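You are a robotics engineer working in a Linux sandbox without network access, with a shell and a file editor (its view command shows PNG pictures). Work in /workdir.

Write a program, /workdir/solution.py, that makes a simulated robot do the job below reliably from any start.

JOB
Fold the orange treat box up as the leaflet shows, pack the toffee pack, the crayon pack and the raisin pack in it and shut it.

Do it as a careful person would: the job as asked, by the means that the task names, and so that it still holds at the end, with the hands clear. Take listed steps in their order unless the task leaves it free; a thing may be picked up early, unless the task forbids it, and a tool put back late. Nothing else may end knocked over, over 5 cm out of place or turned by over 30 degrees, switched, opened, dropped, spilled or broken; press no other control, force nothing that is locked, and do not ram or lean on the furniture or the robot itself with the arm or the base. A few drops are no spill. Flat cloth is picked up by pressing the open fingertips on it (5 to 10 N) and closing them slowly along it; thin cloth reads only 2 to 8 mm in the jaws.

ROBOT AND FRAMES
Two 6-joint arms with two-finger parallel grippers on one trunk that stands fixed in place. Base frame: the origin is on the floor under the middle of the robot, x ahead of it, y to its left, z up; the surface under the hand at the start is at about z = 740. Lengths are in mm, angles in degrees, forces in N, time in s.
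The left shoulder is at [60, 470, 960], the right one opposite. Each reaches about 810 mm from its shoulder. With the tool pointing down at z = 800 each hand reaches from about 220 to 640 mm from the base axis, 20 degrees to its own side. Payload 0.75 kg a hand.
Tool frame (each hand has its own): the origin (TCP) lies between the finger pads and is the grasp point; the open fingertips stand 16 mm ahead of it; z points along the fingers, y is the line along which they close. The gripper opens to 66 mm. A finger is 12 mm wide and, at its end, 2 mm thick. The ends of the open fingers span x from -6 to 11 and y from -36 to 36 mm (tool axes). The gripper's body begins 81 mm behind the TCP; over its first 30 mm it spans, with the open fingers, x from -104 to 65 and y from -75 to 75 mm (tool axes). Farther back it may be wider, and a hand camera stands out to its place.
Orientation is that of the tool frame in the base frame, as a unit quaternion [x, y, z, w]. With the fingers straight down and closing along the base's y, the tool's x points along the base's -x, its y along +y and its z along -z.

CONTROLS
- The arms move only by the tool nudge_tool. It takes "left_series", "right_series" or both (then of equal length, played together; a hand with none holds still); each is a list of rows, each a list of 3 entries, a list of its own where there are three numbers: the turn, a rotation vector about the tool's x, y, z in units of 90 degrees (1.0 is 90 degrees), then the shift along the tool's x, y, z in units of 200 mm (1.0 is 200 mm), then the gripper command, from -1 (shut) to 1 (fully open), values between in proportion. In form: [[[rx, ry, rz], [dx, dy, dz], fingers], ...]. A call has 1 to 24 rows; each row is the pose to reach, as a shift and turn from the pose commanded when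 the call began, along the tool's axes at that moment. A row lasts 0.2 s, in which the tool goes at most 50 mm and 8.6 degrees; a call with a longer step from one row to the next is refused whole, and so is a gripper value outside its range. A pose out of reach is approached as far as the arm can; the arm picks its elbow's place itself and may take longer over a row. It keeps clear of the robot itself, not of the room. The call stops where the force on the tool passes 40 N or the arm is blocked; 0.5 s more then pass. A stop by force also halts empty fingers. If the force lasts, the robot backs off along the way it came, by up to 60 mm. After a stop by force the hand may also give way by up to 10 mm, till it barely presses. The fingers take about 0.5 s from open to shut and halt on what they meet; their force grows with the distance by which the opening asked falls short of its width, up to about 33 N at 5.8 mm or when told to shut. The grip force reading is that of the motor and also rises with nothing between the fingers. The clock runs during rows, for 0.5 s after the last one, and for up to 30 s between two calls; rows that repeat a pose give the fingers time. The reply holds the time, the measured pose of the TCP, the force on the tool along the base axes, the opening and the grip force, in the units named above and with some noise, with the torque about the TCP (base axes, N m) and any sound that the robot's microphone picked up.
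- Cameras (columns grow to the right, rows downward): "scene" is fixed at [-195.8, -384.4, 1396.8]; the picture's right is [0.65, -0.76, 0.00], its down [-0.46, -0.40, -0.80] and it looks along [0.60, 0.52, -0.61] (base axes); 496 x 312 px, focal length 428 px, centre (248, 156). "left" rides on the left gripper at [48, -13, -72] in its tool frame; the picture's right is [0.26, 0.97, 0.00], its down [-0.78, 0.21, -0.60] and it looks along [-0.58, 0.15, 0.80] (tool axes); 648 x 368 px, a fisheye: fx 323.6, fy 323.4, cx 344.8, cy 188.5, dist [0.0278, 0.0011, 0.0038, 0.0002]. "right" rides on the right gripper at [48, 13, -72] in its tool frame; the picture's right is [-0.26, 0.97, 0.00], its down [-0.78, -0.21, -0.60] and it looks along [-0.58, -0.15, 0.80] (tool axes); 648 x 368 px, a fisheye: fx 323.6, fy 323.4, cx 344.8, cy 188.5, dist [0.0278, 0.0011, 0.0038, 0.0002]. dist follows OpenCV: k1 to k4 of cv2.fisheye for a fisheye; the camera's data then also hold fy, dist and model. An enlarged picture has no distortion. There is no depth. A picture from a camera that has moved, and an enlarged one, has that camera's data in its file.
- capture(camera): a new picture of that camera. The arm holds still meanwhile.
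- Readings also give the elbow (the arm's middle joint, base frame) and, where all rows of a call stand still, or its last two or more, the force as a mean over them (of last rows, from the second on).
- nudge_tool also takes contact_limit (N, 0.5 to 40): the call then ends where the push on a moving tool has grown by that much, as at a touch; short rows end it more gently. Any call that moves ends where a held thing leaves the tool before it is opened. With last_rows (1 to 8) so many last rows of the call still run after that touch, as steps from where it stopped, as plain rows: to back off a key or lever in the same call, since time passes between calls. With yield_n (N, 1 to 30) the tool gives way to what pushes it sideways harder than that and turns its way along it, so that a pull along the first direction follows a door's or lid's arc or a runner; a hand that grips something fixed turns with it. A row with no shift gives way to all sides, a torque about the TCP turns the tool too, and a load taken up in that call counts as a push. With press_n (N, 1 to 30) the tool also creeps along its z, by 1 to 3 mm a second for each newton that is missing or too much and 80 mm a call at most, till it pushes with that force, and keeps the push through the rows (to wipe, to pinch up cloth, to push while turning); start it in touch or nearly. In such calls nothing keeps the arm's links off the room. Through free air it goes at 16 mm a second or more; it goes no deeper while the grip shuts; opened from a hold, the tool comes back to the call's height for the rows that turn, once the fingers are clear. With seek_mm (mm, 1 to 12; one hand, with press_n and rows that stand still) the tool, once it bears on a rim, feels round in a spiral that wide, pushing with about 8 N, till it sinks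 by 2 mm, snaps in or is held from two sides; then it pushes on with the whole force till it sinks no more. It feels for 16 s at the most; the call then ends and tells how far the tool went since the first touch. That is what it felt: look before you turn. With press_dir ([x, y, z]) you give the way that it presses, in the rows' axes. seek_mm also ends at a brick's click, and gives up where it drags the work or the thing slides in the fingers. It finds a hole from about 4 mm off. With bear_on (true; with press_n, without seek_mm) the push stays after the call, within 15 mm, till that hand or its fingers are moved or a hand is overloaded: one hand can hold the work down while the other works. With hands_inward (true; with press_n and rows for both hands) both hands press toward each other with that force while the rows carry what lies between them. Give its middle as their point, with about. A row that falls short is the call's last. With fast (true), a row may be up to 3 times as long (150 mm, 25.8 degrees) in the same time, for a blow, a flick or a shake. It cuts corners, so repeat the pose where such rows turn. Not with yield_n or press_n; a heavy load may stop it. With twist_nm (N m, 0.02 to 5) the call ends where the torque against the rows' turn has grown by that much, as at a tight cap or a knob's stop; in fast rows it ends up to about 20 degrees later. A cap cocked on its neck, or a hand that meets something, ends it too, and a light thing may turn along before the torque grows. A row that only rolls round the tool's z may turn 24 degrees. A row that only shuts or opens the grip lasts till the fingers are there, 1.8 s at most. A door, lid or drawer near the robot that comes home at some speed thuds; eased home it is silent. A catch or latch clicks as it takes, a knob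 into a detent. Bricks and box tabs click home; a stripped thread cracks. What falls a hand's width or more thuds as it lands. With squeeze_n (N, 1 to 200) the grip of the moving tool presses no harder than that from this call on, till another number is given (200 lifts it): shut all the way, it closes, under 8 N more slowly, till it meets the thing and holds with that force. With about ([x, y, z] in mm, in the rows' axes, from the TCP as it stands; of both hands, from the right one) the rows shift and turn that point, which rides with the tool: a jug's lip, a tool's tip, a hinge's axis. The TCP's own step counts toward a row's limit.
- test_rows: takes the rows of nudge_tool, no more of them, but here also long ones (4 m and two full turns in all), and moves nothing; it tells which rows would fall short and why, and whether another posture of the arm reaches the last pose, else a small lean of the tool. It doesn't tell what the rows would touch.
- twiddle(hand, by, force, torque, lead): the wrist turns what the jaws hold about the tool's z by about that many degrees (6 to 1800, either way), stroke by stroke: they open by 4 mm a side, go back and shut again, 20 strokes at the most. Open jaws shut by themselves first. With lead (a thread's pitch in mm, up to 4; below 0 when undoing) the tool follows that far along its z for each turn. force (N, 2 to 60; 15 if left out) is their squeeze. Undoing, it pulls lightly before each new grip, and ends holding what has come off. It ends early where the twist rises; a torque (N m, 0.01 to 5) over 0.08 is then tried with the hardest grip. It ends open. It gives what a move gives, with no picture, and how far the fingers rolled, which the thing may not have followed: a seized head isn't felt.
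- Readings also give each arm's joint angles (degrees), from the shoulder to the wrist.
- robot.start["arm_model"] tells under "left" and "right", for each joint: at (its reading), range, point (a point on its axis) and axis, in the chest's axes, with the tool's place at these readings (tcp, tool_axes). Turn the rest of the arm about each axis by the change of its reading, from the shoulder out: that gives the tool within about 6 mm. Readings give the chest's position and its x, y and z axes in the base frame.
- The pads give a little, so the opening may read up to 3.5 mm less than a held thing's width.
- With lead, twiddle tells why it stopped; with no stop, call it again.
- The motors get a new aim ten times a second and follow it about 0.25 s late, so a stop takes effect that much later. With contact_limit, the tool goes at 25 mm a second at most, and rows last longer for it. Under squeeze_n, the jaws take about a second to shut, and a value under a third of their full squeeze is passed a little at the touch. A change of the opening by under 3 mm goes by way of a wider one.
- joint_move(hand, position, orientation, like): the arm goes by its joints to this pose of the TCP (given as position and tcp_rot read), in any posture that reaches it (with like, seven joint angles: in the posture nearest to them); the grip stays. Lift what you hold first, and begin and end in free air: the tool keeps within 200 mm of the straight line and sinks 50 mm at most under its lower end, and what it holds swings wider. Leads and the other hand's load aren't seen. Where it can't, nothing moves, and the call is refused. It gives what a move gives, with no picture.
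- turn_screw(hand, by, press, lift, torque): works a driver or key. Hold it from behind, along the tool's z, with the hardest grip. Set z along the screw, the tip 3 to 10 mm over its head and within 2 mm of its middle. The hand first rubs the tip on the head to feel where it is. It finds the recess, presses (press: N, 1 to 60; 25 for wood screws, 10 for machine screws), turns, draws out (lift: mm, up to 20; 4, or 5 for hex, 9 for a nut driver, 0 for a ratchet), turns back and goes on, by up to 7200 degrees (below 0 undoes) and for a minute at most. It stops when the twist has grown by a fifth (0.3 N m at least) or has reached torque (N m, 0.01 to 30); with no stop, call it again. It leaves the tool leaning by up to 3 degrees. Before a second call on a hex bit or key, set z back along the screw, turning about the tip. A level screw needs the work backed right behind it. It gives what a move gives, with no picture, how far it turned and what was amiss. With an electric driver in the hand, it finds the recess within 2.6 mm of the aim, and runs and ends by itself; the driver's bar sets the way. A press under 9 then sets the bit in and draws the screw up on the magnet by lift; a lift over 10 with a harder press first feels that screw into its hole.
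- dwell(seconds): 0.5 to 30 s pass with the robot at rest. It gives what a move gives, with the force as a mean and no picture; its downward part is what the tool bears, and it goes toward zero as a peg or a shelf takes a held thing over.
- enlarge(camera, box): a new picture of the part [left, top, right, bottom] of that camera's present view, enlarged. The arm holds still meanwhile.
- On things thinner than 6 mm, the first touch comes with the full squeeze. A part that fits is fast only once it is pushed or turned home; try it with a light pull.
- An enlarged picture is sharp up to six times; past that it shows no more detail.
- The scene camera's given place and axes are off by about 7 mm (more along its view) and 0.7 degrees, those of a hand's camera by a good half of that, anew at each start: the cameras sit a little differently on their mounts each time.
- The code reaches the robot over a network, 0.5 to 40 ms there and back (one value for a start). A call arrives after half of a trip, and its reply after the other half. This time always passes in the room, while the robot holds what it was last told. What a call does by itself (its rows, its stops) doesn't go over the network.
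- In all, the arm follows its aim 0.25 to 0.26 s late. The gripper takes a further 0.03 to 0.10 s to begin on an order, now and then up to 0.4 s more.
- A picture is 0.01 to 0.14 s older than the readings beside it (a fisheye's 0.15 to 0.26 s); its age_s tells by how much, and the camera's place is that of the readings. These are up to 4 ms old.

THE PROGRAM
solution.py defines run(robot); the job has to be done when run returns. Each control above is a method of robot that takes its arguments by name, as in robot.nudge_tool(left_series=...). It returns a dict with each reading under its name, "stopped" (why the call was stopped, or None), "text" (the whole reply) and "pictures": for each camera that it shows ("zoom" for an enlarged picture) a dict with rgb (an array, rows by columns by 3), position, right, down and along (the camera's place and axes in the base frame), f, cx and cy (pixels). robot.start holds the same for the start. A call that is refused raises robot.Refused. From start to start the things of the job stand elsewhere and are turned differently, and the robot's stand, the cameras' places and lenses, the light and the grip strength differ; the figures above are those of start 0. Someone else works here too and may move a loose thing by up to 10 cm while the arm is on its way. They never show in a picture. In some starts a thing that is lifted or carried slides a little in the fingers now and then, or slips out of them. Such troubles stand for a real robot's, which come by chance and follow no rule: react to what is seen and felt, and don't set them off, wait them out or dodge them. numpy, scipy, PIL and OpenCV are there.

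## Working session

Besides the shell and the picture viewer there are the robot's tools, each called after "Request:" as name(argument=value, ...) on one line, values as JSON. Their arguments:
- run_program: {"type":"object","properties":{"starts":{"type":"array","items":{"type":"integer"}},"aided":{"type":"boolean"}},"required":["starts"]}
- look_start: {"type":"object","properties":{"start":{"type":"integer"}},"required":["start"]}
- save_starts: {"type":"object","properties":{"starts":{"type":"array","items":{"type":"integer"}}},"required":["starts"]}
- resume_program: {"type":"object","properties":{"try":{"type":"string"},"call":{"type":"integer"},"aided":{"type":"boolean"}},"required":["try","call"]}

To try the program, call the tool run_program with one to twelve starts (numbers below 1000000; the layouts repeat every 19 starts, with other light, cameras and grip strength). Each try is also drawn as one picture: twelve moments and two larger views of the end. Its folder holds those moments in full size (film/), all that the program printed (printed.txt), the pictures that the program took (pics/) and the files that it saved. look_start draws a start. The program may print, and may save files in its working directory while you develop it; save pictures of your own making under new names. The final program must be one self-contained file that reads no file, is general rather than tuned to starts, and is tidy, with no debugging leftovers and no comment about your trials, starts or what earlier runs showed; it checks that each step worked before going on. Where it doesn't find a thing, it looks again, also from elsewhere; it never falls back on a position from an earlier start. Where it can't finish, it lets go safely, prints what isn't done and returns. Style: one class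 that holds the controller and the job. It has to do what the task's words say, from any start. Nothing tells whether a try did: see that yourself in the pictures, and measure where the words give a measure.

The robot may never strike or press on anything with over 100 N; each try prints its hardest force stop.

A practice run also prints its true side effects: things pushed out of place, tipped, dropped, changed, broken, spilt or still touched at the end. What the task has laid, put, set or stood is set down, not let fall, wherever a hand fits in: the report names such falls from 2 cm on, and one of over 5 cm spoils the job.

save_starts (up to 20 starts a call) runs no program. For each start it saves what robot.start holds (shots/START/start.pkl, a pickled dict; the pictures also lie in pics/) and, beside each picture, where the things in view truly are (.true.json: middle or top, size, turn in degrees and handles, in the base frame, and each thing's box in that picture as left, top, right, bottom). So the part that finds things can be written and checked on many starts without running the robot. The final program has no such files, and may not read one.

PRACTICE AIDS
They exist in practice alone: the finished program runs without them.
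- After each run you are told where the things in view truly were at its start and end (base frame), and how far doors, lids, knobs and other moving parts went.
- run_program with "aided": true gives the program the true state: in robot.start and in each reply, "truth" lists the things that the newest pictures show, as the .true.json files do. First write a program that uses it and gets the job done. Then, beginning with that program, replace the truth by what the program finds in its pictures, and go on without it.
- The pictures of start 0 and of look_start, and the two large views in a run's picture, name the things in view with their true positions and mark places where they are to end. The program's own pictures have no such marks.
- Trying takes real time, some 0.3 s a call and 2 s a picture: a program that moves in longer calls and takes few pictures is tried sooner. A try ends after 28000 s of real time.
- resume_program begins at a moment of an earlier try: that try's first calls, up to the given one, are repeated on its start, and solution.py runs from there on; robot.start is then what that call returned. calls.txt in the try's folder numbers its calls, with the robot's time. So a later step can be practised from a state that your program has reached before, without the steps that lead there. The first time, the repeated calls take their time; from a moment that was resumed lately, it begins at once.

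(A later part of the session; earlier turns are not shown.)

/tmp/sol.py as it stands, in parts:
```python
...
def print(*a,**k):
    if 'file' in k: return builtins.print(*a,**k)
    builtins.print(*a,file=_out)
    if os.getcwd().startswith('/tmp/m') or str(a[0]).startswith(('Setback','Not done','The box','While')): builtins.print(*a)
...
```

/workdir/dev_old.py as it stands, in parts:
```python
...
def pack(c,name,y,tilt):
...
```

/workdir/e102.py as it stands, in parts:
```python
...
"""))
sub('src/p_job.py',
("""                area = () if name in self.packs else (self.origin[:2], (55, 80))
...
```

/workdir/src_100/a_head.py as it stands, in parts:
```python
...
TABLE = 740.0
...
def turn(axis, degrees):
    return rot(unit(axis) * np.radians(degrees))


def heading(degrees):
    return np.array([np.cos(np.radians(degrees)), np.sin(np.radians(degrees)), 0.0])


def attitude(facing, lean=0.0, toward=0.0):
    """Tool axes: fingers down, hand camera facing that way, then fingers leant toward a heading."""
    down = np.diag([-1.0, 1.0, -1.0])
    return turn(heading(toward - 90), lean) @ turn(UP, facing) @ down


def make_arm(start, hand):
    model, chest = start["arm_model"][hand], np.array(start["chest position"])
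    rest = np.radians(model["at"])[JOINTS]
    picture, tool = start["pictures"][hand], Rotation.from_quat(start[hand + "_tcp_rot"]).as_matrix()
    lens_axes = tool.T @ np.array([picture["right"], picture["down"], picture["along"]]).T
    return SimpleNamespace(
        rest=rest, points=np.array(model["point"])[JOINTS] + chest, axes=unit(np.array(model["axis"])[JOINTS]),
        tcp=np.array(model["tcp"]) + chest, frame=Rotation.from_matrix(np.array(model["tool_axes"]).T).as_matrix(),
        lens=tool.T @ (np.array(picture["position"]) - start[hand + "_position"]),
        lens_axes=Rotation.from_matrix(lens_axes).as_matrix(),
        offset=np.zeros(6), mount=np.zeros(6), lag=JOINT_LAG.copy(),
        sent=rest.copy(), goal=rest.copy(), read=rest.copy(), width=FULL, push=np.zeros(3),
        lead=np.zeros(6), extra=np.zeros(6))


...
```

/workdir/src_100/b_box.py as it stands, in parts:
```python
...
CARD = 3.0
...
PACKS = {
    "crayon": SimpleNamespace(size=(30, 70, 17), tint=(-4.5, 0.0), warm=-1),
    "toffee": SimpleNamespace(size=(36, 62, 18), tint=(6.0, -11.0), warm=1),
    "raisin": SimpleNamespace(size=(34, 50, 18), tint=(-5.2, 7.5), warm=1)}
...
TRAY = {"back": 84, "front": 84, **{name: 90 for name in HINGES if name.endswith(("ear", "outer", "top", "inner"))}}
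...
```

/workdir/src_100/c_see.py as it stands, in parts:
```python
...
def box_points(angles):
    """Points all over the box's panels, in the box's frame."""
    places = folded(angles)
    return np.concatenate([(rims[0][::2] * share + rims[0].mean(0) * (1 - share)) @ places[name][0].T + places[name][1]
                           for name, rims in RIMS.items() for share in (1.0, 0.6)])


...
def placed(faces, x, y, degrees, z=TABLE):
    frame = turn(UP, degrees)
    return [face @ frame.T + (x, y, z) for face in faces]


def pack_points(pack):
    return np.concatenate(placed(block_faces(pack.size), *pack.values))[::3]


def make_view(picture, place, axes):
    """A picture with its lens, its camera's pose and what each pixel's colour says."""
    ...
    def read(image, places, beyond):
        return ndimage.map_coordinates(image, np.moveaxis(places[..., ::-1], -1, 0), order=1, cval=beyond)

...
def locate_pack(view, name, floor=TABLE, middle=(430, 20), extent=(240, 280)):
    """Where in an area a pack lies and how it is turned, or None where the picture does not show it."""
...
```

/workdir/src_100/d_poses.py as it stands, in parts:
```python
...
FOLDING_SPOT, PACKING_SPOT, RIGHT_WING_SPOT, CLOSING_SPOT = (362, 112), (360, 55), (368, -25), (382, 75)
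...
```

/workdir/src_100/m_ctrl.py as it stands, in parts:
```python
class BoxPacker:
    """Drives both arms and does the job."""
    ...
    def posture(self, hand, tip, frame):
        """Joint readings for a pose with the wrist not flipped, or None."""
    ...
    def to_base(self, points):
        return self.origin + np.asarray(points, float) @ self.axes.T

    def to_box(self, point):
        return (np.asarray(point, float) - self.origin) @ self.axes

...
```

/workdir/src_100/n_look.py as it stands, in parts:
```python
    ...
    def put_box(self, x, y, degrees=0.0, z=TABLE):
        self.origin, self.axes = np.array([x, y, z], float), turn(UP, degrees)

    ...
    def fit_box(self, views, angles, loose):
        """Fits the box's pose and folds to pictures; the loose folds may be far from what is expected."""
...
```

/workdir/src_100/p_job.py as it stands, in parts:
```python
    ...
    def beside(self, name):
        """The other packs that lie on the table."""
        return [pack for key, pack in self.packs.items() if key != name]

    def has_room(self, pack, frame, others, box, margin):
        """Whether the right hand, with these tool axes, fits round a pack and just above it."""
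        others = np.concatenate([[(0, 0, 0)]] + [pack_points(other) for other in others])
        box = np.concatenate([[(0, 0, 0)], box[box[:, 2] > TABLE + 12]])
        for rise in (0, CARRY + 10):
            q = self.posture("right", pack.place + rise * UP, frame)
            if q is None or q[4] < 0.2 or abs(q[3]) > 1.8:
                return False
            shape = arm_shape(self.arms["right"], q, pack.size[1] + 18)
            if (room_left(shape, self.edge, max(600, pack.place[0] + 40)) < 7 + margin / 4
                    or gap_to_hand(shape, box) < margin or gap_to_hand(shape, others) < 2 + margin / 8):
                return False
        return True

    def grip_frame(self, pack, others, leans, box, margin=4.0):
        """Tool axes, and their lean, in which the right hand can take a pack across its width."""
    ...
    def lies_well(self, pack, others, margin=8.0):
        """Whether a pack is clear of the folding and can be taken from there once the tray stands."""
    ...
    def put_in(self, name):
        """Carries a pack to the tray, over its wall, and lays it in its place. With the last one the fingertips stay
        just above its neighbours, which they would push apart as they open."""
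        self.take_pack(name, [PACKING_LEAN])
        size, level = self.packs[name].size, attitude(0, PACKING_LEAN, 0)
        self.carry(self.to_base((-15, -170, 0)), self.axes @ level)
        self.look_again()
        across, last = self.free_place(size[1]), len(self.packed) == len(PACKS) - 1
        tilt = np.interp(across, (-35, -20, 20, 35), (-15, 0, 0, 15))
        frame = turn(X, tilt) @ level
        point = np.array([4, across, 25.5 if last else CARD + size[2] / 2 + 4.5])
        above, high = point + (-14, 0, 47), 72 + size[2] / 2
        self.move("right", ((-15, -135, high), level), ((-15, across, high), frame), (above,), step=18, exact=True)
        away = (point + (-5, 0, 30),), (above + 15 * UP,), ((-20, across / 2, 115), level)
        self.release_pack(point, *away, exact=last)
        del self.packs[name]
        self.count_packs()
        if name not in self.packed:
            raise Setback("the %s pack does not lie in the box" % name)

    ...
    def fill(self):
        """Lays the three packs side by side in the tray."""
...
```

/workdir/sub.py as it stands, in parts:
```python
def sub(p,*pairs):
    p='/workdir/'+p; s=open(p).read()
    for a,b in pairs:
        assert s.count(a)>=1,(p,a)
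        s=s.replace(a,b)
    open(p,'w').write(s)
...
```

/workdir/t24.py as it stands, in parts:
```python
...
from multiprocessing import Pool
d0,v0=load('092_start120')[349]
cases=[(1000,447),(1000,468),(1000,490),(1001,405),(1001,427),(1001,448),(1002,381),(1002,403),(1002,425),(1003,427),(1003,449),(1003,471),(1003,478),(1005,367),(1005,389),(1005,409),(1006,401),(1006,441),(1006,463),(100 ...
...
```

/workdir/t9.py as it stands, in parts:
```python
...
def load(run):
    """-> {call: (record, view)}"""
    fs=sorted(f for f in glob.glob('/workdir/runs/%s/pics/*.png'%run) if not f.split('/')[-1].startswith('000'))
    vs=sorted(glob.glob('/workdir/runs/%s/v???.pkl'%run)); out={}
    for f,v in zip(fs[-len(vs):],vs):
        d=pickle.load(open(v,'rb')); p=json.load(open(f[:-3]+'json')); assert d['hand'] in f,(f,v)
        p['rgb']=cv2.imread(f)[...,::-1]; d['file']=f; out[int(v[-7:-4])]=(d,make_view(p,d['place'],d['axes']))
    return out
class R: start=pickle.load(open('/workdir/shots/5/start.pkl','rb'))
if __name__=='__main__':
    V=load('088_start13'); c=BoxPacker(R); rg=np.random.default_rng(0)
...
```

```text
truly, parts that move: orange treat box front wall turns from 90 (shut) to 0 (open) degrees: 0 at the start, 0 to 146.1 on the way, 83.1 at the end; orange treat box right front ear turns from 90 (shut) to 0 (open) degrees: -0 at the start, -27.4 to 157.9 on the way, 89.4 at the end; orange treat box right outer wall turns from 90 (shut) to 0 (open) degrees: -0 at the start, -0.1 to 92 on the way, 89.4 at the end; orange treat box right wall top turns from 90 (shut) to 0 (open) degrees: -0 at the start, -0 to 95.3 on the way, 83.7 at the end; orange treat box back wall turns from 90 (shut) to 0 (open) degrees: -0 at the start, -0.1 to 91.6 on the way,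 91.6 at the end; orange treat box right back ear turns from 90 (shut) to 0 (open) degrees: 0 at the start, -17.7 to 162.5 on the way, 89.4 at the end; orange treat box right inner wall turns from 90 (shut) to 0 (open) degrees: 0 at the start, 0 to 110.5 on the way, 95.4 at the end; orange treat box left front ear turns from 90 (shut) to 0 (open) degrees: -0 at the start, -36.8 to 158 on the way, 89.4 at the end
The box is folded, packed and shut.

start 1020: the program ran to its end; ended at 1127 s after 606 calls; force stops 0; side effects: none; picture: runs/100_start1020/film.png
truly, at the start (base frame, mm): orange treat box middle [300.0, 144.0, 741.0], turned -116.0 degrees; toffee pack middle [253.0, -137.0, 749.0], turned -102.0 degrees; orange treat box inside top [303.0, 143.0, 743.0], turned -116.0 degrees; crayon pack middle [499.0, -55.0, 748.0], turned -62.0 degrees; raisin pack middle [516.0, -132.0, 749.0], turned -66.0 degrees; orange treat box back wall middle [368.0, 111.0, 741.0], turned to -0.0 degrees (shut 90.0, open 0.0); orange treat box left outer wall middle [347.0, 241.0, 741.0], turned to -0.0 degrees (shut 90.0, open 0.0); orange treat box front wall middle [232.0, 178.0, 741.0], turned to 0.0 degrees (shut 90.0, open 0.0); orange treat box left back ear middle [412.0, 203.0, 741.0], turned to 0.0 degrees (shut 90.0, open 0.0); orange treat box right lid wing middle [396.0, -3.0, 741.0], turned to 0.0 degrees (shut 90.0, open 0.0); orange treat box right back ear middle [322.0, 20.0, 741.0], turned to 0.0 degrees (shut 90.0, open 0.0); orange treat box right outer wall middle [252.0, 47.0, 741.0], turned to -0.0 degrees (shut 90.0, open 0.0); orange treat box lid middle [435.0, 78.0, 741.0], turned to -0.0 degrees (shut 90.0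, open 0.0); orange treat box left wall top middle [360.0, 266.0, 741.0], turned to -0.0 degrees (shut 90.0, open 0.0); orange treat box left front ear middle [278.0, 269.0, 741.0], turned to -0.0 degrees (shut 90.0, open 0.0); orange treat box right inner wall middle [228.0, -2.0, 741.0], turned to 0.0 degrees (shut 90.0, open 0.0)
truly, at the end (base frame, mm): orange treat box inside top [392.0, 74.0, 743.0], turned -89.0 degrees; orange treat box left wall top middle [386.0, 154.0, 791.0], turned to 84.8 degrees (shut 90.0, open 0.0); handle tip middle [309.0, 392.0, 746.0], turned 0.0 degrees; orange treat box left front ear middle [354.0, 153.0, 767.0], turned to 89.4 degrees (shut 90.0, open 0.0); orange treat box left outer wall middle [386.0, 157.0, 766.0], turned to 89.4 degrees (shut 90.0, open 0.0); orange treat box left lid wing middle [387.0, 146.0, 771.0], turned to 88.7 degrees (shut 90.0, open 0.0); orange treat box left inner wall middle [387.0, 150.0, 767.0], turned to 94.3 degrees (shut 90.0, open 0.0); handle tip middle [309.0, 440.0, 746.0], turned 0.0 degrees; mug middle [597.0, -330.0, 927.0], turned -160.0 degrees; orange treat box right wall top middle [390.0, -7.0, 791.0], turned to 85.1 degrees (shut 90.0, open 0.0); orange treat box lid middle [389.0, 74.0, 788.0], turned to 91.1 degrees (shut 90.0, open 0.0); orange treat box right front ear middle [358.0, -7.0, 767.0], turned to 89.4 degrees (shut 90.0, open 0.0); orange treat box right outer wall middle [391.0, -10.0, 766.0], turned to 89.4 degrees (shut 90.0, open 0.0); eyelet bucket middle [360.0, 565.0, 812.0], turned 147.0 degrees; ball of twine middle [581.0, 339.0, 776.0], turned -65.0 degrees; orange treat box right inner wall middle [390.0, -3.0, 767.0], turned to 94.0 degrees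 (shut 90.0, open 0.0)
truly, parts that move: orange treat box back wall turns from 90 (shut) to 0 (open) degrees: -0 at the start, -0.1 to 92.7 on the way, 91.6 at the end; orange treat box left outer wall turns from 90 (shut) to 0 (open) degrees: -0 at the start, -1 to 90.3 on the way, 89.4 at the end; orange treat box front wall turns from 90 (shut) to 0 (open) degrees: 0 at the start, 0 to 146 on the way, 83.2 at the end; orange treat box left back ear turns from 90 (shut) to 0 (open) degrees: 0 at the start, -39.3 to 160 on the way, 89.4 at the end; orange treat box right lid wing turns from 90 (shut) to 0 (open) degrees: 0 at the start, -0.2 to 146.2 on the way, 88.7 at the end; orange treat box right back ear turns from 90 (shut) to 0 (open) degrees: 0 at the start, -19.3 to 162 on the way, 89.4 at the end; orange treat box right outer wall turns from 90 (shut) to 0 (open) degrees: -0 at the start, -0.9 to 92.2 on the way, 89.4 at the end; orange treat box lid turns from 90 (shut) to 0 (open) degrees: -0 at the start, -5.2 to 91.1 on the way, 91.1 at the end
Setback while folding the side walls: the right wall's tab does not click.
The box is folded, packed and shut.

start 1021: the program ran to its end; ended at 1004 s after 528 calls; force stops 0; side effects: none; picture: runs/100_start1021/film.png
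truly, at the start (base frame, mm): orange treat box middle [356.0, 96.0, 741.0], turned -110.0 degrees; toffee pack middle [309.0, -141.0, 749.0], turned -112.0 degrees; orange treat box inside top [360.0, 95.0, 743.0], turned -110.0 degrees; crayon pack middle [405.0, -117.0, 748.0], turned -81.0 degrees; raisin pack middle [536.0, -151.0, 749.0], turned -73.0 degrees; orange treat box front wall middle [285.0, 122.0, 741.0], turned to 0.0 degrees (shut 90.0, open 0.0); orange treat box back wall middle [428.0, 70.0, 741.0], turned to -0.0 degrees (shut 90.0, open 0.0); orange treat box left outer wall middle [393.0, 198.0, 741.0], turned to -0.0 degrees (shut 90.0, open 0.0); orange treat box right outer wall middle [320.0, -5.0, 741.0], turned to -0.0 degrees (shut 90.0, open 0.0); orange treat box left front ear middle [321.0, 218.0, 741.0], turned to -0.0 degrees (shut 90.0, open 0.0); orange treat box right front ear middle [251.0, 26.0, 741.0], turned to -0.0 degrees (shut 90.0, open 0.0); orange treat box left wall top middle [402.0, 224.0, 741.0], turned to -0.0 degrees (shut 90.0, open 0.0); orange treat box left back ear middle [461.0, 167.0, 741.0], turned to 0.0 degrees (shut 90.0, open 0.0); orange treat box right wall top middle [310.0, -31.0, 741.0], turned to -0.0 degrees (shut 90.0, open 0.0); orange treat box right back ear middle [392.0, -25.0, 741.0], turned to 0.0 degrees (shut 90.0, open 0.0); mug middle [597.0, -330.0, 927.0], turned -160.0 degrees
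truly, at the end (base frame, mm): orange treat box middle [384.0, 78.0, 741.0], turned -92.0 degrees; orange treat box inside top [388.0, 78.0, 743.0], turned -92.0 degrees; orange treat box left wall top middle [387.0, 158.0, 791.0], turned to 84.9 degrees (shut 90.0, open 0.0); handle tip middle [309.0, 392.0, 746.0], turned 0.0 degrees; orange treat box left front ear middle [355.0, 159.0, 767.0], turned to 89.4 degrees (shut 90.0, open 0.0); orange treat box left outer wall middle [387.0, 161.0, 766.0], turned to 89.4 degrees (shut 90.0, open 0.0); handle tip middle [309.0, 440.0, 746.0], turned 0.0 degrees; orange treat box left lid wing middle [387.0, 150.0, 771.0], turned to 88.7 degrees (shut 90.0, open 0.0); orange treat box left inner wall middle [387.0, 154.0, 767.0], turned to 94.3 degrees (shut 90.0, open 0.0); mug middle [597.0, -330.0, 927.0], turned -160.0 degrees; orange treat box right wall top middle [382.0, -2.0, 790.0], turned to 92.5 degrees (shut 90.0, open 0.0); orange treat box lid middle [385.0, 78.0, 788.0], turned to 91.1 degrees (shut 90.0, open 0.0); eyelet bucket middle [360.0, 565.0, 812.0], turned 147.0 degrees; orange treat box right outer wall middle [382.0, -6.0, 766.0], turned to 89.4 degrees (shut 90.0, open 0.0); orange treat box right front ear middle [350.0, -1.0, 767.0], turned to 89.4 degrees (shut 90.0, open 0.0); orange treat box front wall middle [331.0, 80.0, 766.0], turned to 84.3 degrees (shut 90.0, open 0.0)
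truly, parts that move: orange treat box front wall turns from 90 (shut) to 0 (open) degrees: 0 at the start, -0.1 to 146.1 on the way, 84.3 at the end; orange treat box back wall turns from 90 (shut) to 0 (open) degrees: -0 at the start, -0 to 92.7 on the way, 91.6 at the end; orange treat box left outer wall turns from 90 (shut) to 0 (open) degrees: -0 at the start, -0.1 to 90 on the way, 89.4 at the end; orange treat box right outer wall turns from 90 (shut) to 0 (open) degrees: -0 at the start, -0.2 to 92.3 on the way, 89.4 at the end; orange treat box left front ear turns from 90 (shut) to 0 (open) degrees: -0 at the start, -38.4 to 154.8 on the way, 89.4 at the end; orange treat box right front ear turns from 90 (shut) to 0 (open) degrees: -0 at the start, -23.7 to 158.9 on the way, 89.4 at the end; orange treat box left wall top turns from 90 (shut) to 0 (open) degrees: -0 at the start, -0.4 to 97.2 on the way, 84.9 at the end; orange treat box left back ear turns from 90 (shut) to 0 (open) degrees: 0 at the start, -39.5 to 155.1 on the way, 89.4 at the end
The box is folded, packed and shut.

start 1022: the program ran to its end; ended at 969 s after 510 calls; force stops 0; side effects: none; picture: runs/100_start1022/film.png
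truly, at the start (base frame, mm): orange treat box middle [362.0, 140.0, 741.0], turned -58.0 degrees; toffee pack middle [264.0, -43.0, 749.0], turned -58.0 degrees; orange treat box inside top [366.0, 142.0, 743.0], turned -58.0 degrees; crayon pack middle [347.0, -158.0, 748.0], turned -88.0 degrees; raisin pack middle [516.0, -125.0, 749.0], turned -96.0 degrees; mug middle [597.0, -330.0, 927.0], turned -160.0 degrees; orange treat box front wall middle [298.0, 100.0, 741.0], turned to 0.0 degrees (shut 90.0, open 0.0); orange treat box left outer wall middle [305.0, 231.0, 741.0], turned to -0.0 degrees (shut 90.0, open 0.0); orange treat box left front ear middle [245.0, 187.0, 741.0], turned to -0.0 degrees (shut 90.0, open 0.0); orange treat box left wall top middle [290.0, 255.0, 741.0], turned to -0.0 degrees (shut 90.0, open 0.0); orange treat box back wall middle [427.0, 181.0, 741.0], turned to -0.0 degrees (shut 90.0, open 0.0); orange treat box left back ear middle [371.0, 266.0, 741.0], turned to 0.0 degrees (shut 90.0, open 0.0); orange treat box right front ear middle [353.0, 14.0, 741.0], turned to -0.0 degrees (shut 90.0, open 0.0); orange treat box right inner wall middle [449.0, 2.0, 741.0], turned to 0.0 degrees (shut 90.0, open 0.0); orange treat box left inner wall middle [275.0, 278.0, 741.0], turned to 0.0 degrees (shut 90.0, open 0.0); orange treat box right wall top middle [435.0, 25.0, 741.0], turned to -0.0 degrees (shut 90.0, open 0.0)
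truly, at the end (base frame, mm): orange treat box middle [380.0, 63.0, 741.0], turned -90.0 degrees; orange treat box inside top [384.0, 63.0, 743.0], turned -90.0 degrees; handle tip middle [309.0, 392.0, 746.0], turned 0.0 degrees; orange treat box left wall top middle [380.0, 144.0, 791.0], turned to 83.9 degrees (shut 90.0, open 0.0); orange treat box left front ear middle [347.0, 143.0, 767.0], turned to 89.4 degrees (shut 90.0, open 0.0); orange treat box left outer wall middle [380.0, 147.0, 766.0], turned to 89.4 degrees (shut 90.0, open 0.0); orange treat box left inner wall middle [380.0, 140.0, 768.0], turned to 95.2 degrees (shut 90.0, open 0.0); orange treat box left lid wing middle [380.0, 136.0, 771.0], turned to 88.7 degrees (shut 90.0, open 0.0); tipped twine middle [420.0, 416.0, 742.0]; orange treat box right wall top middle [380.0, -17.0, 791.0], turned to 85.0 degrees (shut 90.0, open 0.0); mug middle [597.0, -330.0, 927.0], turned -160.0 degrees; orange treat box right front ear middle [348.0, -17.0, 767.0], turned to 89.4 degrees (shut 90.0, open 0.0); orange treat box right outer wall middle [380.0, -20.0, 766.0], turned to 89.4 degrees (shut 90.0, open 0.0); orange treat box right inner wall middle [380.0, -13.0, 767.0], turned to 94.2 degrees (shut 90.0, open 0.0); orange treat box right lid wing middle [380.0, -9.0, 771.0], turned to 88.7 degrees (shut 90.0, open 0.0); orange treat box lid middle [380.0, 63.0, 788.0], turned to 91.1 degrees (shut 90.0, open 0.0)
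truly, parts that move: orange treat box front wall turns from 90 (shut) to 0 (open) degrees: 0 at the start, 0 to 146.2 on the way, 83.1 at the end; orange treat box left outer wall turns from 90 (shut) to 0 (open) degrees: -0 at the start, -0.1 to 90.5 on the way, 89.4 at the end; orange treat box left front ear turns from 90 (shut) to 0 (open) degrees: -0 at the start, -36.9 to 159.1 on the way, 89.4 at the end; orange treat box left wall top turns from 90 (shut) to 0 (open) degrees: -0 at the start, -0.6 to 96.5 on the way, 83.9 at the end; orange treat box back wall turns from 90 (shut) to 0 (open) degrees: -0 at the start, -0.1 to 92.6 on the way, 91.6 at the end; orange treat box left back ear turns from 90 (shut) to 0 (open) degrees: 0 at the start, -39.5 to 158.9 on the way, 89.4 at the end; orange treat box right front ear turns from 90 (shut) to 0 (open) degrees: -0 at the start, -27.7 to 160.3 on the way, 89.4 at the end; orange treat box right inner wall turns from 90 (shut) to 0 (open) degrees: 0 at the start, 0 to 110.6 on the way, 94.2 at the end
The box is folded, packed and shut.

start 1023: the program ran to its end; ended at 1070 s after 571 calls; force stops 2, the hardest at 40 N; side effects: none; picture: runs/100_start1023/film.png
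truly, at the start (base frame, mm): orange treat box middle [438.0, 126.0, 741.0], turned -74.0 degrees; toffee pack middle [367.0, -118.0, 749.0], turned -93.0 degrees; orange treat box inside top [441.0, 127.0, 743.0], turned -74.0 degrees; crayon pack middle [462.0, -114.0, 748.0], turned -107.0 degrees; raisin pack middle [552.0, -127.0, 749.0], turned -109.0 degrees; orange treat box left front ear middle [337.0, 202.0, 741.0], turned to -0.0 degrees (shut 90.0, open 0.0); orange treat box front wall middle [365.0, 104.0, 741.0], turned to 0.0 degrees (shut 90.0, open 0.0); orange treat box right front ear middle [395.0, 7.0, 741.0], turned to -0.0 degrees (shut 90.0, open 0.0); orange treat box left outer wall middle [407.0, 229.0, 741.0], turned to -0.0 degrees (shut 90.0, open 0.0); orange treat box left wall top middle [399.0, 256.0, 741.0], turned to -0.0 degrees (shut 90.0, open 0.0); orange treat box left inner wall middle [392.0, 282.0, 741.0], turned to 0.0 degrees (shut 90.0, open 0.0); orange treat box left back ear middle [480.0, 245.0, 741.0], turned to 0.0 degrees (shut 90.0, open 0.0); orange treat box right inner wall middle [484.0, -31.0, 741.0], turned to 0.0 degrees (shut 90.0, open 0.0); orange treat box right wall top middle [476.0, -5.0, 741.0], turned to -0.0 degrees (shut 90.0, open 0.0); orange treat box right outer wall middle [468.0, 22.0, 741.0], turned to -0.0 degrees (shut 90.0, open 0.0); orange treat box back wall middle [511.0, 147.0, 741.0], turned to -0.0 degrees (shut 90.0, open 0.0)
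truly, at the end (base frame, mm): orange treat box inside top [392.0, 76.0, 743.0], turned -89.0 degrees; orange treat box left wall top middle [386.0, 156.0, 791.0], turned to 82.5 degrees (shut 90.0, open 0.0); orange treat box left front ear middle [354.0, 155.0, 767.0], turned to 89.4 degrees (shut 90.0, open 0.0); orange treat box left outer wall middle [386.0, 159.0, 766.0], turned to 89.4 degrees (shut 90.0, open 0.0); orange treat box left inner wall middle [386.0, 152.0, 768.0], turned to 96.6 degrees (shut 90.0, open 0.0); orange treat box left lid wing middle [386.0, 148.0, 771.0], turned to 88.7 degrees (shut 90.0, open 0.0); tipped twine middle [470.0, 416.0, 742.0]; orange treat box right wall top middle [389.0, -5.0, 791.0], turned to 82.9 degrees (shut 90.0, open 0.0); orange treat box lid middle [388.0, 76.0, 788.0], turned to 91.1 degrees (shut 90.0, open 0.0); orange treat box right front ear middle [357.0, -5.0, 767.0], turned to 89.5 degrees (shut 90.0, open 0.0); orange treat box right outer wall middle [389.0, -8.0, 766.0], turned to 89.4 degrees (shut 90.0, open 0.0); orange treat box right inner wall middle [389.0, -1.0, 768.0], turned to 96.2 degrees (shut 90.0, open 0.0); orange treat box right lid wing middle [389.0, 3.0, 771.0], turned to 88.7 degrees (shut 90.0, open 0.0); orange treat box front wall middle [333.0, 74.0, 765.0], turned to 82.9 degrees (shut 90.0, open 0.0); orange treat box tuck flap middle [339.0, 74.0, 765.0], turned to 88.2 degrees (shut 90.0, open 0.0); eyelet bucket middle [410.0, 565.0, 812.0], turned 147.0 degrees
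truly, parts that move: orange treat box left front ear turns from 90 (shut) to 0 (open) degrees: -0 at the start, -37.3 to 157.3 on the way, 89.4 at the end; orange treat box front wall turns from 90 (shut) to 0 (open) degrees: 0 at the start, -0.1 to 146.3 on the way, 82.9 at the end; orange treat box right front ear turns from 90 (shut) to 0 (open) degrees: -0 at the start, -28 to 156.4 on the way, 89.5 at the end; orange treat box left outer wall turns from 90 (shut) to 0 (open) degrees: -0 at the start, -0.1 to 90.5 on the way, 89.4 at the end; orange treat box left wall top turns from 90 (shut) to 0 (open) degrees: -0 at the start, -0.7 to 96.1 on the way, 82.5 at the end; orange treat box left inner wall turns from 90 (shut) to 0 (open) degrees: 0 at the start, 0 to 109.5 on the way, 96.6 at the end; orange treat box left back ear turns from 90 (shut) to 0 (open) degrees: 0 at the start, -40.1 to 158.1 on the way, 89.4 at the end; orange treat box right inner wall turns from 90 (shut) to 0 (open) degrees: 0 at the start, 0 to 110.8 on the way, 96.2 at the end
Setback while packing: a move was cut short: stopped in row 2 (right hand): the force on the tool passed its limit at 40 N (the readings are from after the stop); the commanded pose is now the measured one.
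Setback while packing: a move was cut short: stopped in row 2 (right hand): the force on the tool passed its limit at 40 N (the readings are from after the stop); the commanded pose is now the measured one.
The box is folded, packed and shut.
```

```bash
cd /workdir && cat > t29.py <<'E'
exec(open('t9.py').read().split("if __name__")[0])
import sys
from multiprocessing import Pool
d0,v0=load('092_start120')[349]
def one(run):
    fs=sorted(glob.glob(run+'/pics/*_right.png')); best=None; 
    for f in fs[::-1][:6]:
        p=json.load(open(f[:-3]+'json')); p['rgb']=cv2.imread(f)[...,::-1]
        if abs(p['position'][2]-d0['place'][2])>25 or np.linalg.norm(np.array(p['position'][:2])-d0['place'][:2])>45: continue
        best=f,p; break
    f,p=best
    v=make_view(p,d0['place'],d0['axes']); c=BoxPacker(R); c.put_box(*d0['pose']); c.angles=dict(d0['angles'])
    g=c.fit_box([v],c.angles,{'lid','tuck','back'}); c.put_box(*g.values[:4]); o='%s %s '%(run[-4:],f[-13:-10])
    for name in PACKS:
        fit=locate_pack(v,name,TABLE+CARD,c.origin[:2],(55,80))
        if fit: q=c.to_box(fit.place); P=c.to_box(pack_points(fit)); o+='| %s x%.0f a%.0f e%.0f..%.0f '%(name[0],q[0],fit.yaw-g.values[2],P[:,1].min(),P[:,1].max())
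    im=p['rgb'][0:160,215:475,::-1].copy(); cv2.putText(im,run[-4:],(4,150),0,.5,(255,255,255),1); return o,im
runs=sorted(glob.glob('runs/%s_start*'%sys.argv[1]))
with Pool(4) as P: res=P.map(one,runs)
for t,_ in res: print(t)
ims=[r[1] for r in res]; ims+=[ims[0]*0]*(-len(ims)%4)
cv2.imwrite('v/a.png',cv2.resize(np.vstack([np.hstack(ims[k:k+4]) for k in range(0,len(ims),4)]),None,fx=1.3,fy=1.3))
ims=[]
for run in runs:
    im=cv2.imread(sorted(glob.glob(run+'/pics/*_left.png'))[-1])[30:250,190:450].copy(); cv2.putText(im,run[-4:],(4,210),0,.5,(255,255,255),1); ims.append(im)
ims+=[ims[0]*0]*(-len(ims)%4)
cv2.imwrite('v/b.png',cv2.resize(np.vstack([np.hstack(ims[k:k+4]) for k in range(0,len(ims),4)]),None,fx=1.2,fy=1.2))
E
rm -f v/a.png v/b.png; python3 t29.py 100
```

```text
1012 404 | c x-5 a1 e31..62 | t x8 a1 e-58..-21 | r x1 a0 e-11..23 
1013 426 | c x6 a2 e26..58 | t x6 a0 e-55..-19 | r x-5 a1 e-10..25 
1014 449 | c x-6 a-1 e28..59 | t x5 a-0 e-61..-25 | r x5 a0 e-18..16 
1015 426 | c x10 a5 e21..56 | t x3 a-1 e-63..-27 | r x5 a2 e-18..18 
1016 432 | c x-13 a2 e23..55 | t x6 a0 e-60..-24 | r x4 a0 e-14..21 
1017 432 | c x1 a9 e20..60 | t x3 a-1 e-56..-18 | r x-8 a1 e-13..22 
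1018 449 | c x4 a1 e29..60 | t x4 a-1 e-60..-24 | r x1 a-1 e-17..18 
1019 440 | c x8 a0 e31..61 | t x7 a-1 e-59..-22 | r x4 a0 e-14..20 
1020 518 | c x-11 a-1 e25..56 | t x5 a-0 e-65..-28 | r x1 a2 e-19..17 
1021 420 | c x-1 a-1 e22..53 | t x9 a-0 e-63..-27 | r x6 a0 e-17..17 
1022 417 | c x6 a-0 e17..47 | t x6 a-3 e-63..-24 | r x1 a-2 e-20..16 
1023 480 | c x-1 a-1 e-17..14 | t x0 a-2 e19..57 | r x1 a-1 e-61..-26 
```

View /workdir/v/a.png

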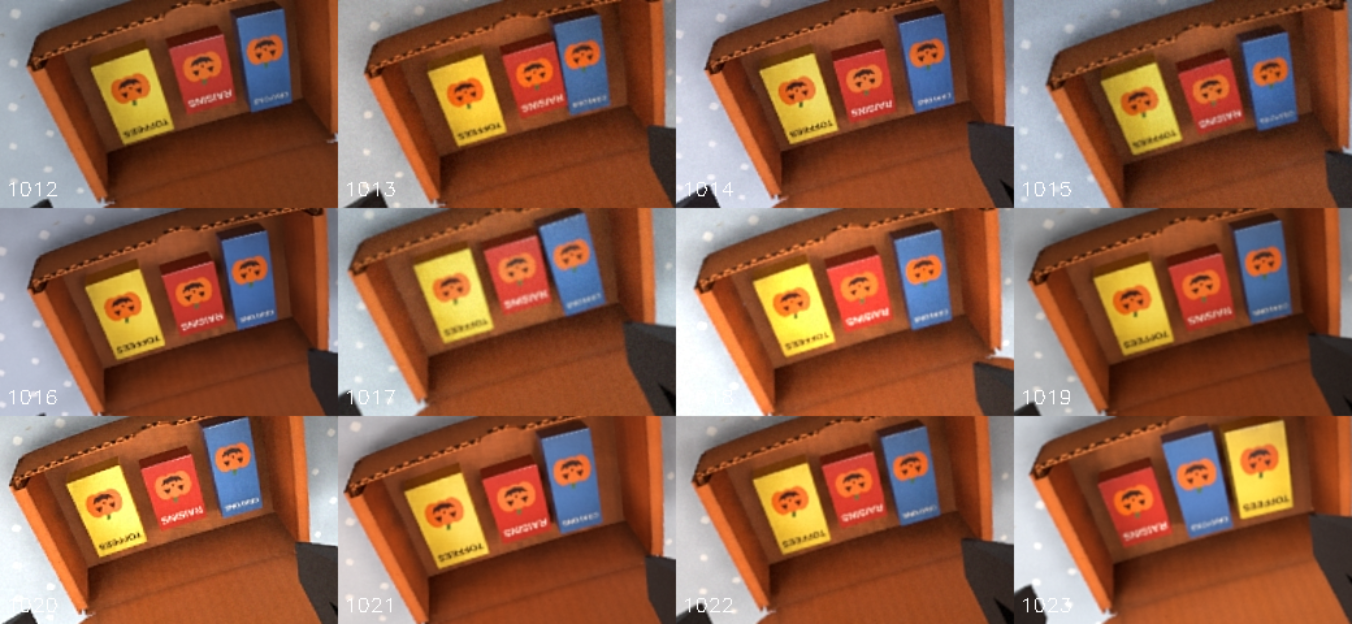

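View /workdir/v/b.png

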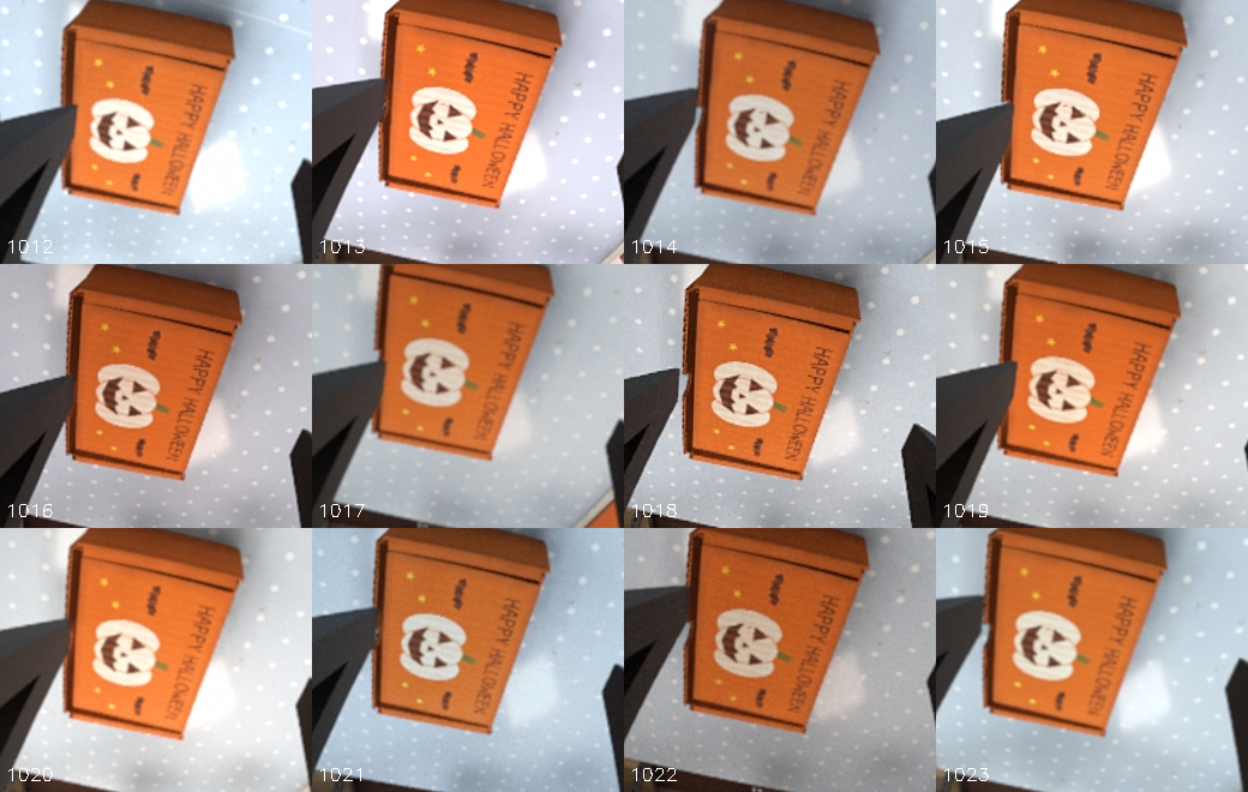

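```bash
cd /workdir && cat > t30.py <<'E'
import glob,sys,json,cv2,numpy as np
run,lo,hi=sys.argv[1],int(sys.argv[2]),int(sys.argv[3])
L=[l.split() for l in open('runs/%s/calls.txt'%run) if l[0].isdigit()]
pics=iter(sorted(f for f in glob.glob('runs/%s/pics/*.png'%run) if not f.split('/')[-1].startswith('000')))
t=0; o=''; ims=[]
for l in L:
    if l[3]=='capture':
        f=next(pics); n=int(f.split('/')[-1][:3])
        if lo<=n<=hi:
            p=json.load(open(f[:-3]+'json')); print(o,'->',l[0],l[1],f.split('/')[-1],np.round(p['position']))
            im=cv2.resize(cv2.imread(f),None,fx=.52,fy=.52,interpolation=cv2.INTER_AREA); cv2.putText(im,str(n),(4,14),0,.5,(0,0,255),1); ims.append(im)
        o=''
    else: o+=' %.1f'%(float(l[1])-t)
    t=float(l[1])
ims+=[ims[0]*0]*(-len(ims)%4)
cv2.imwrite('v/a.png',np.vstack([np.hstack(ims[k:k+4]) for k in range(0,len(ims),4)]))
E
rm -f v/a.png; python3 t30.py 100_start1023 370 481
```

```text
 3.9 1.0 0.9 0.9 1.6 0.7 2.1 2.9 3.3 3.4 -> 326 652.7 373_left.png [ 350.  246. 1003.]
 1.2 3.0 -> 329 656.9 376_right.png [ 222.   37. 1004.]
 2.9 -> 331 659.8 378_right.png [ 272.  -83. 1050.]
 2.3 -> 333 662.1 380_right.png [368. -95. 963.]
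 3.5 0.9 1.0 0.9 0.9 1.5 0.8 2.2 2.8 3.2 3.4 -> 345 683.2 393_left.png [ 352.  247. 1000.]
 1.1 2.8 -> 348 687.1 396_right.png [ 220.   38. 1003.]
 2.8 -> 350 689.9 398_right.png [ 273.  -82. 1048.]
 2.3 -> 352 692.2 400_right.png [ 204. -153.  966.]
 2.1 0.9 0.9 1.0 1.5 1.3 1.2 1.5 -> 361 702.6 409_left.png [330. 298. 997.]
 4.1 1.0 0.9 0.9 2.5 1.8 2.3 1.8 -> 370 717.9 419_right.png [ 219.   38. 1005.]
 4.8 -> 372 722.7 421_right.png [ 458. -115.  961.]
 1.8 1.0 1.0 1.5 1.3 1.1 4.0 -> 380 734.4 429_left.png [330. 298. 998.]
 3.2 1.0 0.9 0.9 2.5 1.9 2.3 1.5 -> 389 748.6 438_right.png [ 223.   38. 1003.]
 3.0 -> 391 751.6 441_right.png [369. -87. 965.]
 1.8 1.0 0.9 0.9 0.9 1.5 1.4 1.1 3.5 1.0 0.9 0.9 2.0 2.5 1.2 1.7 -> 408 774.8 458_right.png [ 205. -152.  967.]
 2.1 0.9 0.9 0.9 1.5 1.4 1.2 1.7 -> 417 785.4 467_left.png [ 330.  299. 1000.]
 3.5 1.0 0.9 0.9 2.5 1.0 0.9 0.9 1.3 2.2 1.5 -> 429 802.0 480_right.png [228.  42. 996.]
```

View /workdir/v/a.png

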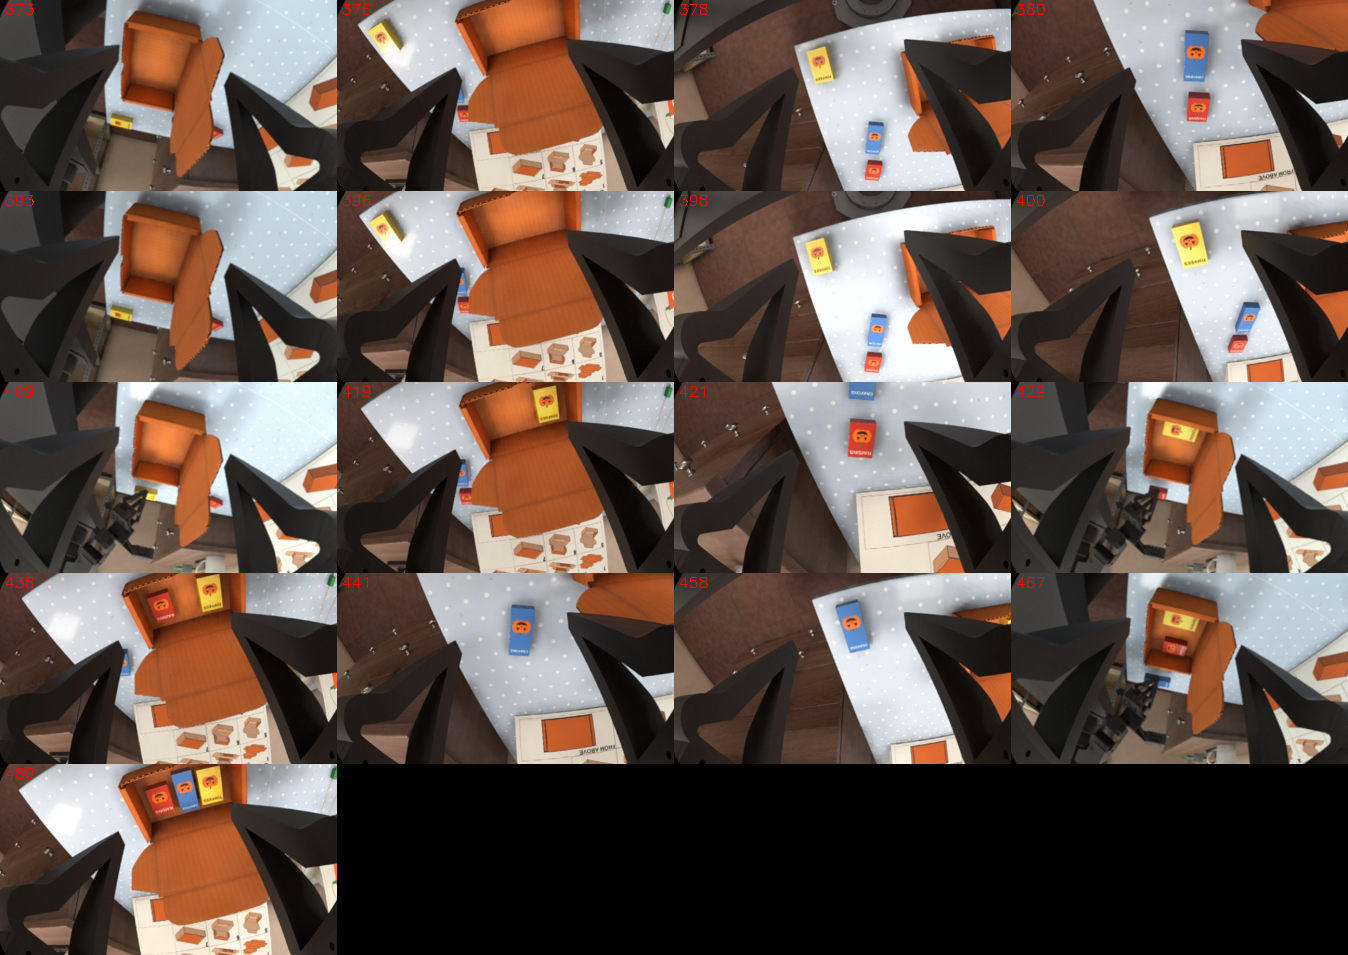

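```bash
cd /workdir && cat > t31.py <<'E'
exec(open('t9.py').read().split("if __name__")[0])
np.set_printoptions(precision=0,suppress=True,linewidth=200)
import os
run=[r for r in ('091_start35','092_start130') if os.path.exists('runs/%s/fill.pkl'%r)][0]
d=pickle.load(open('runs/%s/fill.pkl'%run,'rb')); print(run,d['origin'],{k:(v.place,round(v.yaw)) for k,v in d['packs'].items()})
c=BoxPacker(R); c.__dict__.update({k:v for k,v in d.items() if k in('arms','angles','edge','packs','origin','axes')})
for pose in ((360,55,0),(362,58,3),(358,52,-3),(366,55,5)):
    c.put_box(*pose)
    for name,p in c.packs.items():
        fr,lean=c.grip_frame(p,c.beside(name),[28],c.to_base(box_points(c.angles)))
        if fr is not None:
            q=c.posture('right',p.place,fr); print(pose,name,'tilt %.0f'%np.degrees(np.arcsin(fr[2,1])),np.degrees(q),c.lies_well(p,c.beside(name),6.0))
        else: print(pose,name,None)
E
python3 t31.py; grep -h -E 'grip:[0-9]+<take_pack' runs/091_start35/log.txt runs/091_start{2,4,7,12,19,20,22,24,27,33}/log.txt runs/092_*/log.txt | sed -E 's/.* R\[([^]]*)\] e\[[^]]*\] F\[([^]]*)\].*/\2/' | awk '{f=sqrt($1*$1+$2*$2+$3*$3); printf "%d ", f}'; cat ma
```

```text
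091_start35 [358.  54. 740.] {'crayon': (array([ 390., -176.,  748.]), 0), 'raisin': (array([ 556., -127.,  749.]), -18), 'toffee': (array([ 300., -176.,  749.]), 0)}
(360, 55, 0) crayon tilt 0 [ 52.  31. 115. -54.  27. 100.] True
(360, 55, 0) raisin tilt 0 [ 43.  56.  61. -30.  53.  78.] True
(360, 55, 0) toffee tilt 0 [ 64.  25. 126. -60.  29. 118.] True
(362, 58, 3) crayon tilt 0 [ 52.  31. 115. -54.  27. 100.] True
(362, 58, 3) raisin tilt 0 [ 43.  56.  61. -30.  53.  78.] True
(362, 58, 3) toffee tilt 0 [ 64.  25. 126. -60.  29. 118.] True
(358, 52, -3) crayon tilt 0 [ 52.  31. 115. -54.  27. 100.] True
(358, 52, -3) raisin tilt 0 [ 43.  56.  61. -30.  53.  78.] True
(358, 52, -3) toffee tilt 0 [ 64.  25. 126. -60.  29. 118.] True
(366, 55, 5) crayon tilt 0 [ 52.  31. 115. -54.  27. 100.] True
(366, 55, 5) raisin tilt 0 [ 43.  56.  61. -30.  53.  78.] True
(366, 55, 5) toffee tilt 0 [ 64.  25. 126. -60.  29. 118.] True
3 4 3 2 4 1 3 2 2 4 3 1 5 8 1 2 4 3 2 2 3 4 4 6 2 3 6 5 3 4 3 3 6 5 1 0 3 4 5 5 2 2 2 3 2 2 3 3 1 1 3 3 1 4 1 3 7 9 5 2 2 1 5 3 1 2 4 3 2 1 4 3 3 1 4 3 1 5 2 5 7 0 4 5 3 6 3 4 3 2 3 2 4 5 3 2 9 3 3 2 1 3 6 4 4 8 5 1 #!/bin/bash
# mock over many starts, two at a time
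cp /workdir/solution.py /tmp/sol.py
printf '%s\n' "$@" | xargs -P2 -I{} bash -c 'M={} SOL=/tmp/sol.py python3 /workdir/mock.py {} > /tmp/mock{}.txt 2>&1'
for n in "$@"; do echo "== $n $(grep -c put_aside: /tmp/m$n/log.txt) $(grep 'mock ok' /tmp/mock$n.txt)"; grep -E '#|Setback|Not done|Error|While' /tmp/mock$n.txt | cut -c1-150; done
```

```bash
cd /workdir && cat >> t31.py <<'E'
print()
p=c.packs['crayon']; p.place=np.array([462,-114,748.5]); p.yaw=-17.; p.values=np.r_[462,-114,-17.]
for lid in (d['angles']['lid'],):
  for pose in ((360,55,0),(362,58,3),(358,52,-3),(366,55,5)):
    c.put_box(*pose)
    fr,lean=c.grip_frame(p,c.beside('crayon'),[28],c.to_base(box_points(c.angles)))
    if fr is None: print(pose,None); continue
    q=c.posture('right',p.place,fr); print(pose,'tilt %.0f'%np.degrees(np.arcsin(fr[2,1])),np.degrees(q),c.lies_well(p,c.beside('crayon'),6.0))
tray=placed([box_points(TRAY)],*PACKING_SPOT,0)[0]
for tilt in (0,7,14,20,-10,-20,28,-30):
    fr=turn(heading(-17),-tilt)@attitude(-17,28,-17); q=c.posture('right',p.place,fr)
    print(tilt,None if q is None else np.degrees(q),[c.has_room(p,fr,c.beside('crayon'),tray,m) for m in (4,6,8)])
E
python3 t31.py | tail -13
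```

```text
(360, 55, 0) tilt 30 [  46.   38.  107. -103.   13.  170.] True
(362, 58, 3) tilt 20 [ 48.  39. 100. -57.  21. 121.] True
(358, 52, -3) tilt 30 [  46.   38.  107. -103.   13.  170.] True
(366, 55, 5) tilt 20 [ 48.  39. 100. -57.  21. 121.] True
0 [ 51.  46.  82. -36.  47.  92.] [False, False, False]
7 [ 52.  50.  75. -34.  57.  87.] [False, False, False]
14 [ 53.  54.  67. -34.  66.  82.] [False, False, False]
20 [ 54.  59.  59. -34.  75.  78.] [False, False, False]
-10 [ 50.  42.  92. -42.  33. 102.] [False, False, False]
-20 [ 48.  39. 100. -57.  21. 121.] [False, False, False]
28 [ 55.  66.  46. -35.  87.  72.] [False, False, False]
-30 [  46.   38.  107. -103.   13.  170.] [True, True, True]
```

```bash
cd /workdir && python3 - <<'E'
from sub import sub
sub('src/p_job.py',("if q is None or q[4] < 0.2 or abs(q[3]) > 1.8:","if q is None or q[4] < 0.3 or abs(q[3]) > 1.8:"))
E
./b ex/full2.py && time ./ma $(seq 0 18) 2>&1 | grep -v -E 'crank_wall|room [4567]$' | cut -c1-150
```

```text
== 0 0 mock ok t=843 travel=361 calls=417 pics=52
== 1 0 mock ok t=832 travel=357 calls=407 pics=51
== 2 0 mock ok t=827 travel=356 calls=406 pics=51
== 3 0 mock ok t=864 travel=368 calls=428 pics=53
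== 4 0 mock ok t=850 travel=363 calls=418 pics=52
== 5 0 mock ok t=815 travel=353 calls=395 pics=50
== 6 0 mock ok t=847 travel=361 calls=417 pics=52
== 7 0 mock ok t=845 travel=361 calls=417 pics=52
== 8 0 mock ok t=815 travel=352 calls=395 pics=50
== 9 0 mock ok t=841 travel=359 calls=417 pics=52
== 10 0 mock ok t=846 travel=362 calls=417 pics=52
== 11 0 mock ok t=846 travel=361 calls=417 pics=52
   # 64 drag_to:1130<lay_out  ROOM table 84 room 2
   # 65 drag_to:1131<lay_out  ROOM table 79 room 2
   # 66 drag_to:1133<lay_out  ROOM table 78 room 1
== 12 0 mock ok t=846 travel=360 calls=417 pics=52
== 13 0 mock ok t=845 travel=362 calls=417 pics=52
== 14 0 mock ok t=829 travel=357 calls=406 pics=51
== 15 0 mock ok t=832 travel=357 calls=406 pics=51
== 16 0 mock ok t=843 travel=360 calls=417 pics=52
== 17 0 mock ok t=832 travel=358 calls=406 pics=51
== 18 0 mock ok t=848 travel=365 calls=417 pics=52
real	4m28.391s
user	8m15.776s
sys	0m2.935s
```

```bash
cd /workdir && python3 - <<'E'
from sub import sub
sub('src/p_job.py',("""        point = np.array([4, across, 25.5 if last else CARD + size[2] / 2 + 4.5])
""","""        height = max(pack.size[2] for pack in PACKS.values()) if last else size[2] / 2
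        point = np.array([4, across, CARD + height + 4.5])
"""))
E
./b ex/full2.py && ./ma 16 5 2>&1 | grep -v -E 'crank_wall|room [4567]$' | cut -c1-150; ./b && awk 'length>120' solution.py; python3 -c "import ast;ast.parse(open('solution.py').read())"; grep -n -i -E 'pickle|open\(|truth|debug|trial|start [0-9]' solution.py; rm -rf src_101; cp -r src src_101; cp solution.py solution_101.py; diff runs/100_start1012/solution.py solution.py
```

```text
== 16 0 mock ok t=843 travel=360 calls=417 pics=52
== 5 0 mock ok t=815 travel=353 calls=395 pics=50
156:    """The hand's pose and blocks and points on them and on the forearm, in truth and as the joints read."""
1362c1362
<             if q is None or q[4] < 0.2 or abs(q[3]) > 1.8:
---
>             if q is None or q[4] < 0.3 or abs(q[3]) > 1.8:
1493c1493,1494
<         point = np.array([4, across, 25.5 if last else CARD + size[2] / 2 + 4.5])
---
>         height = max(pack.size[2] for pack in PACKS.values()) if last else size[2] / 2
>         point = np.array([4, across, CARD + height + 4.5])
```

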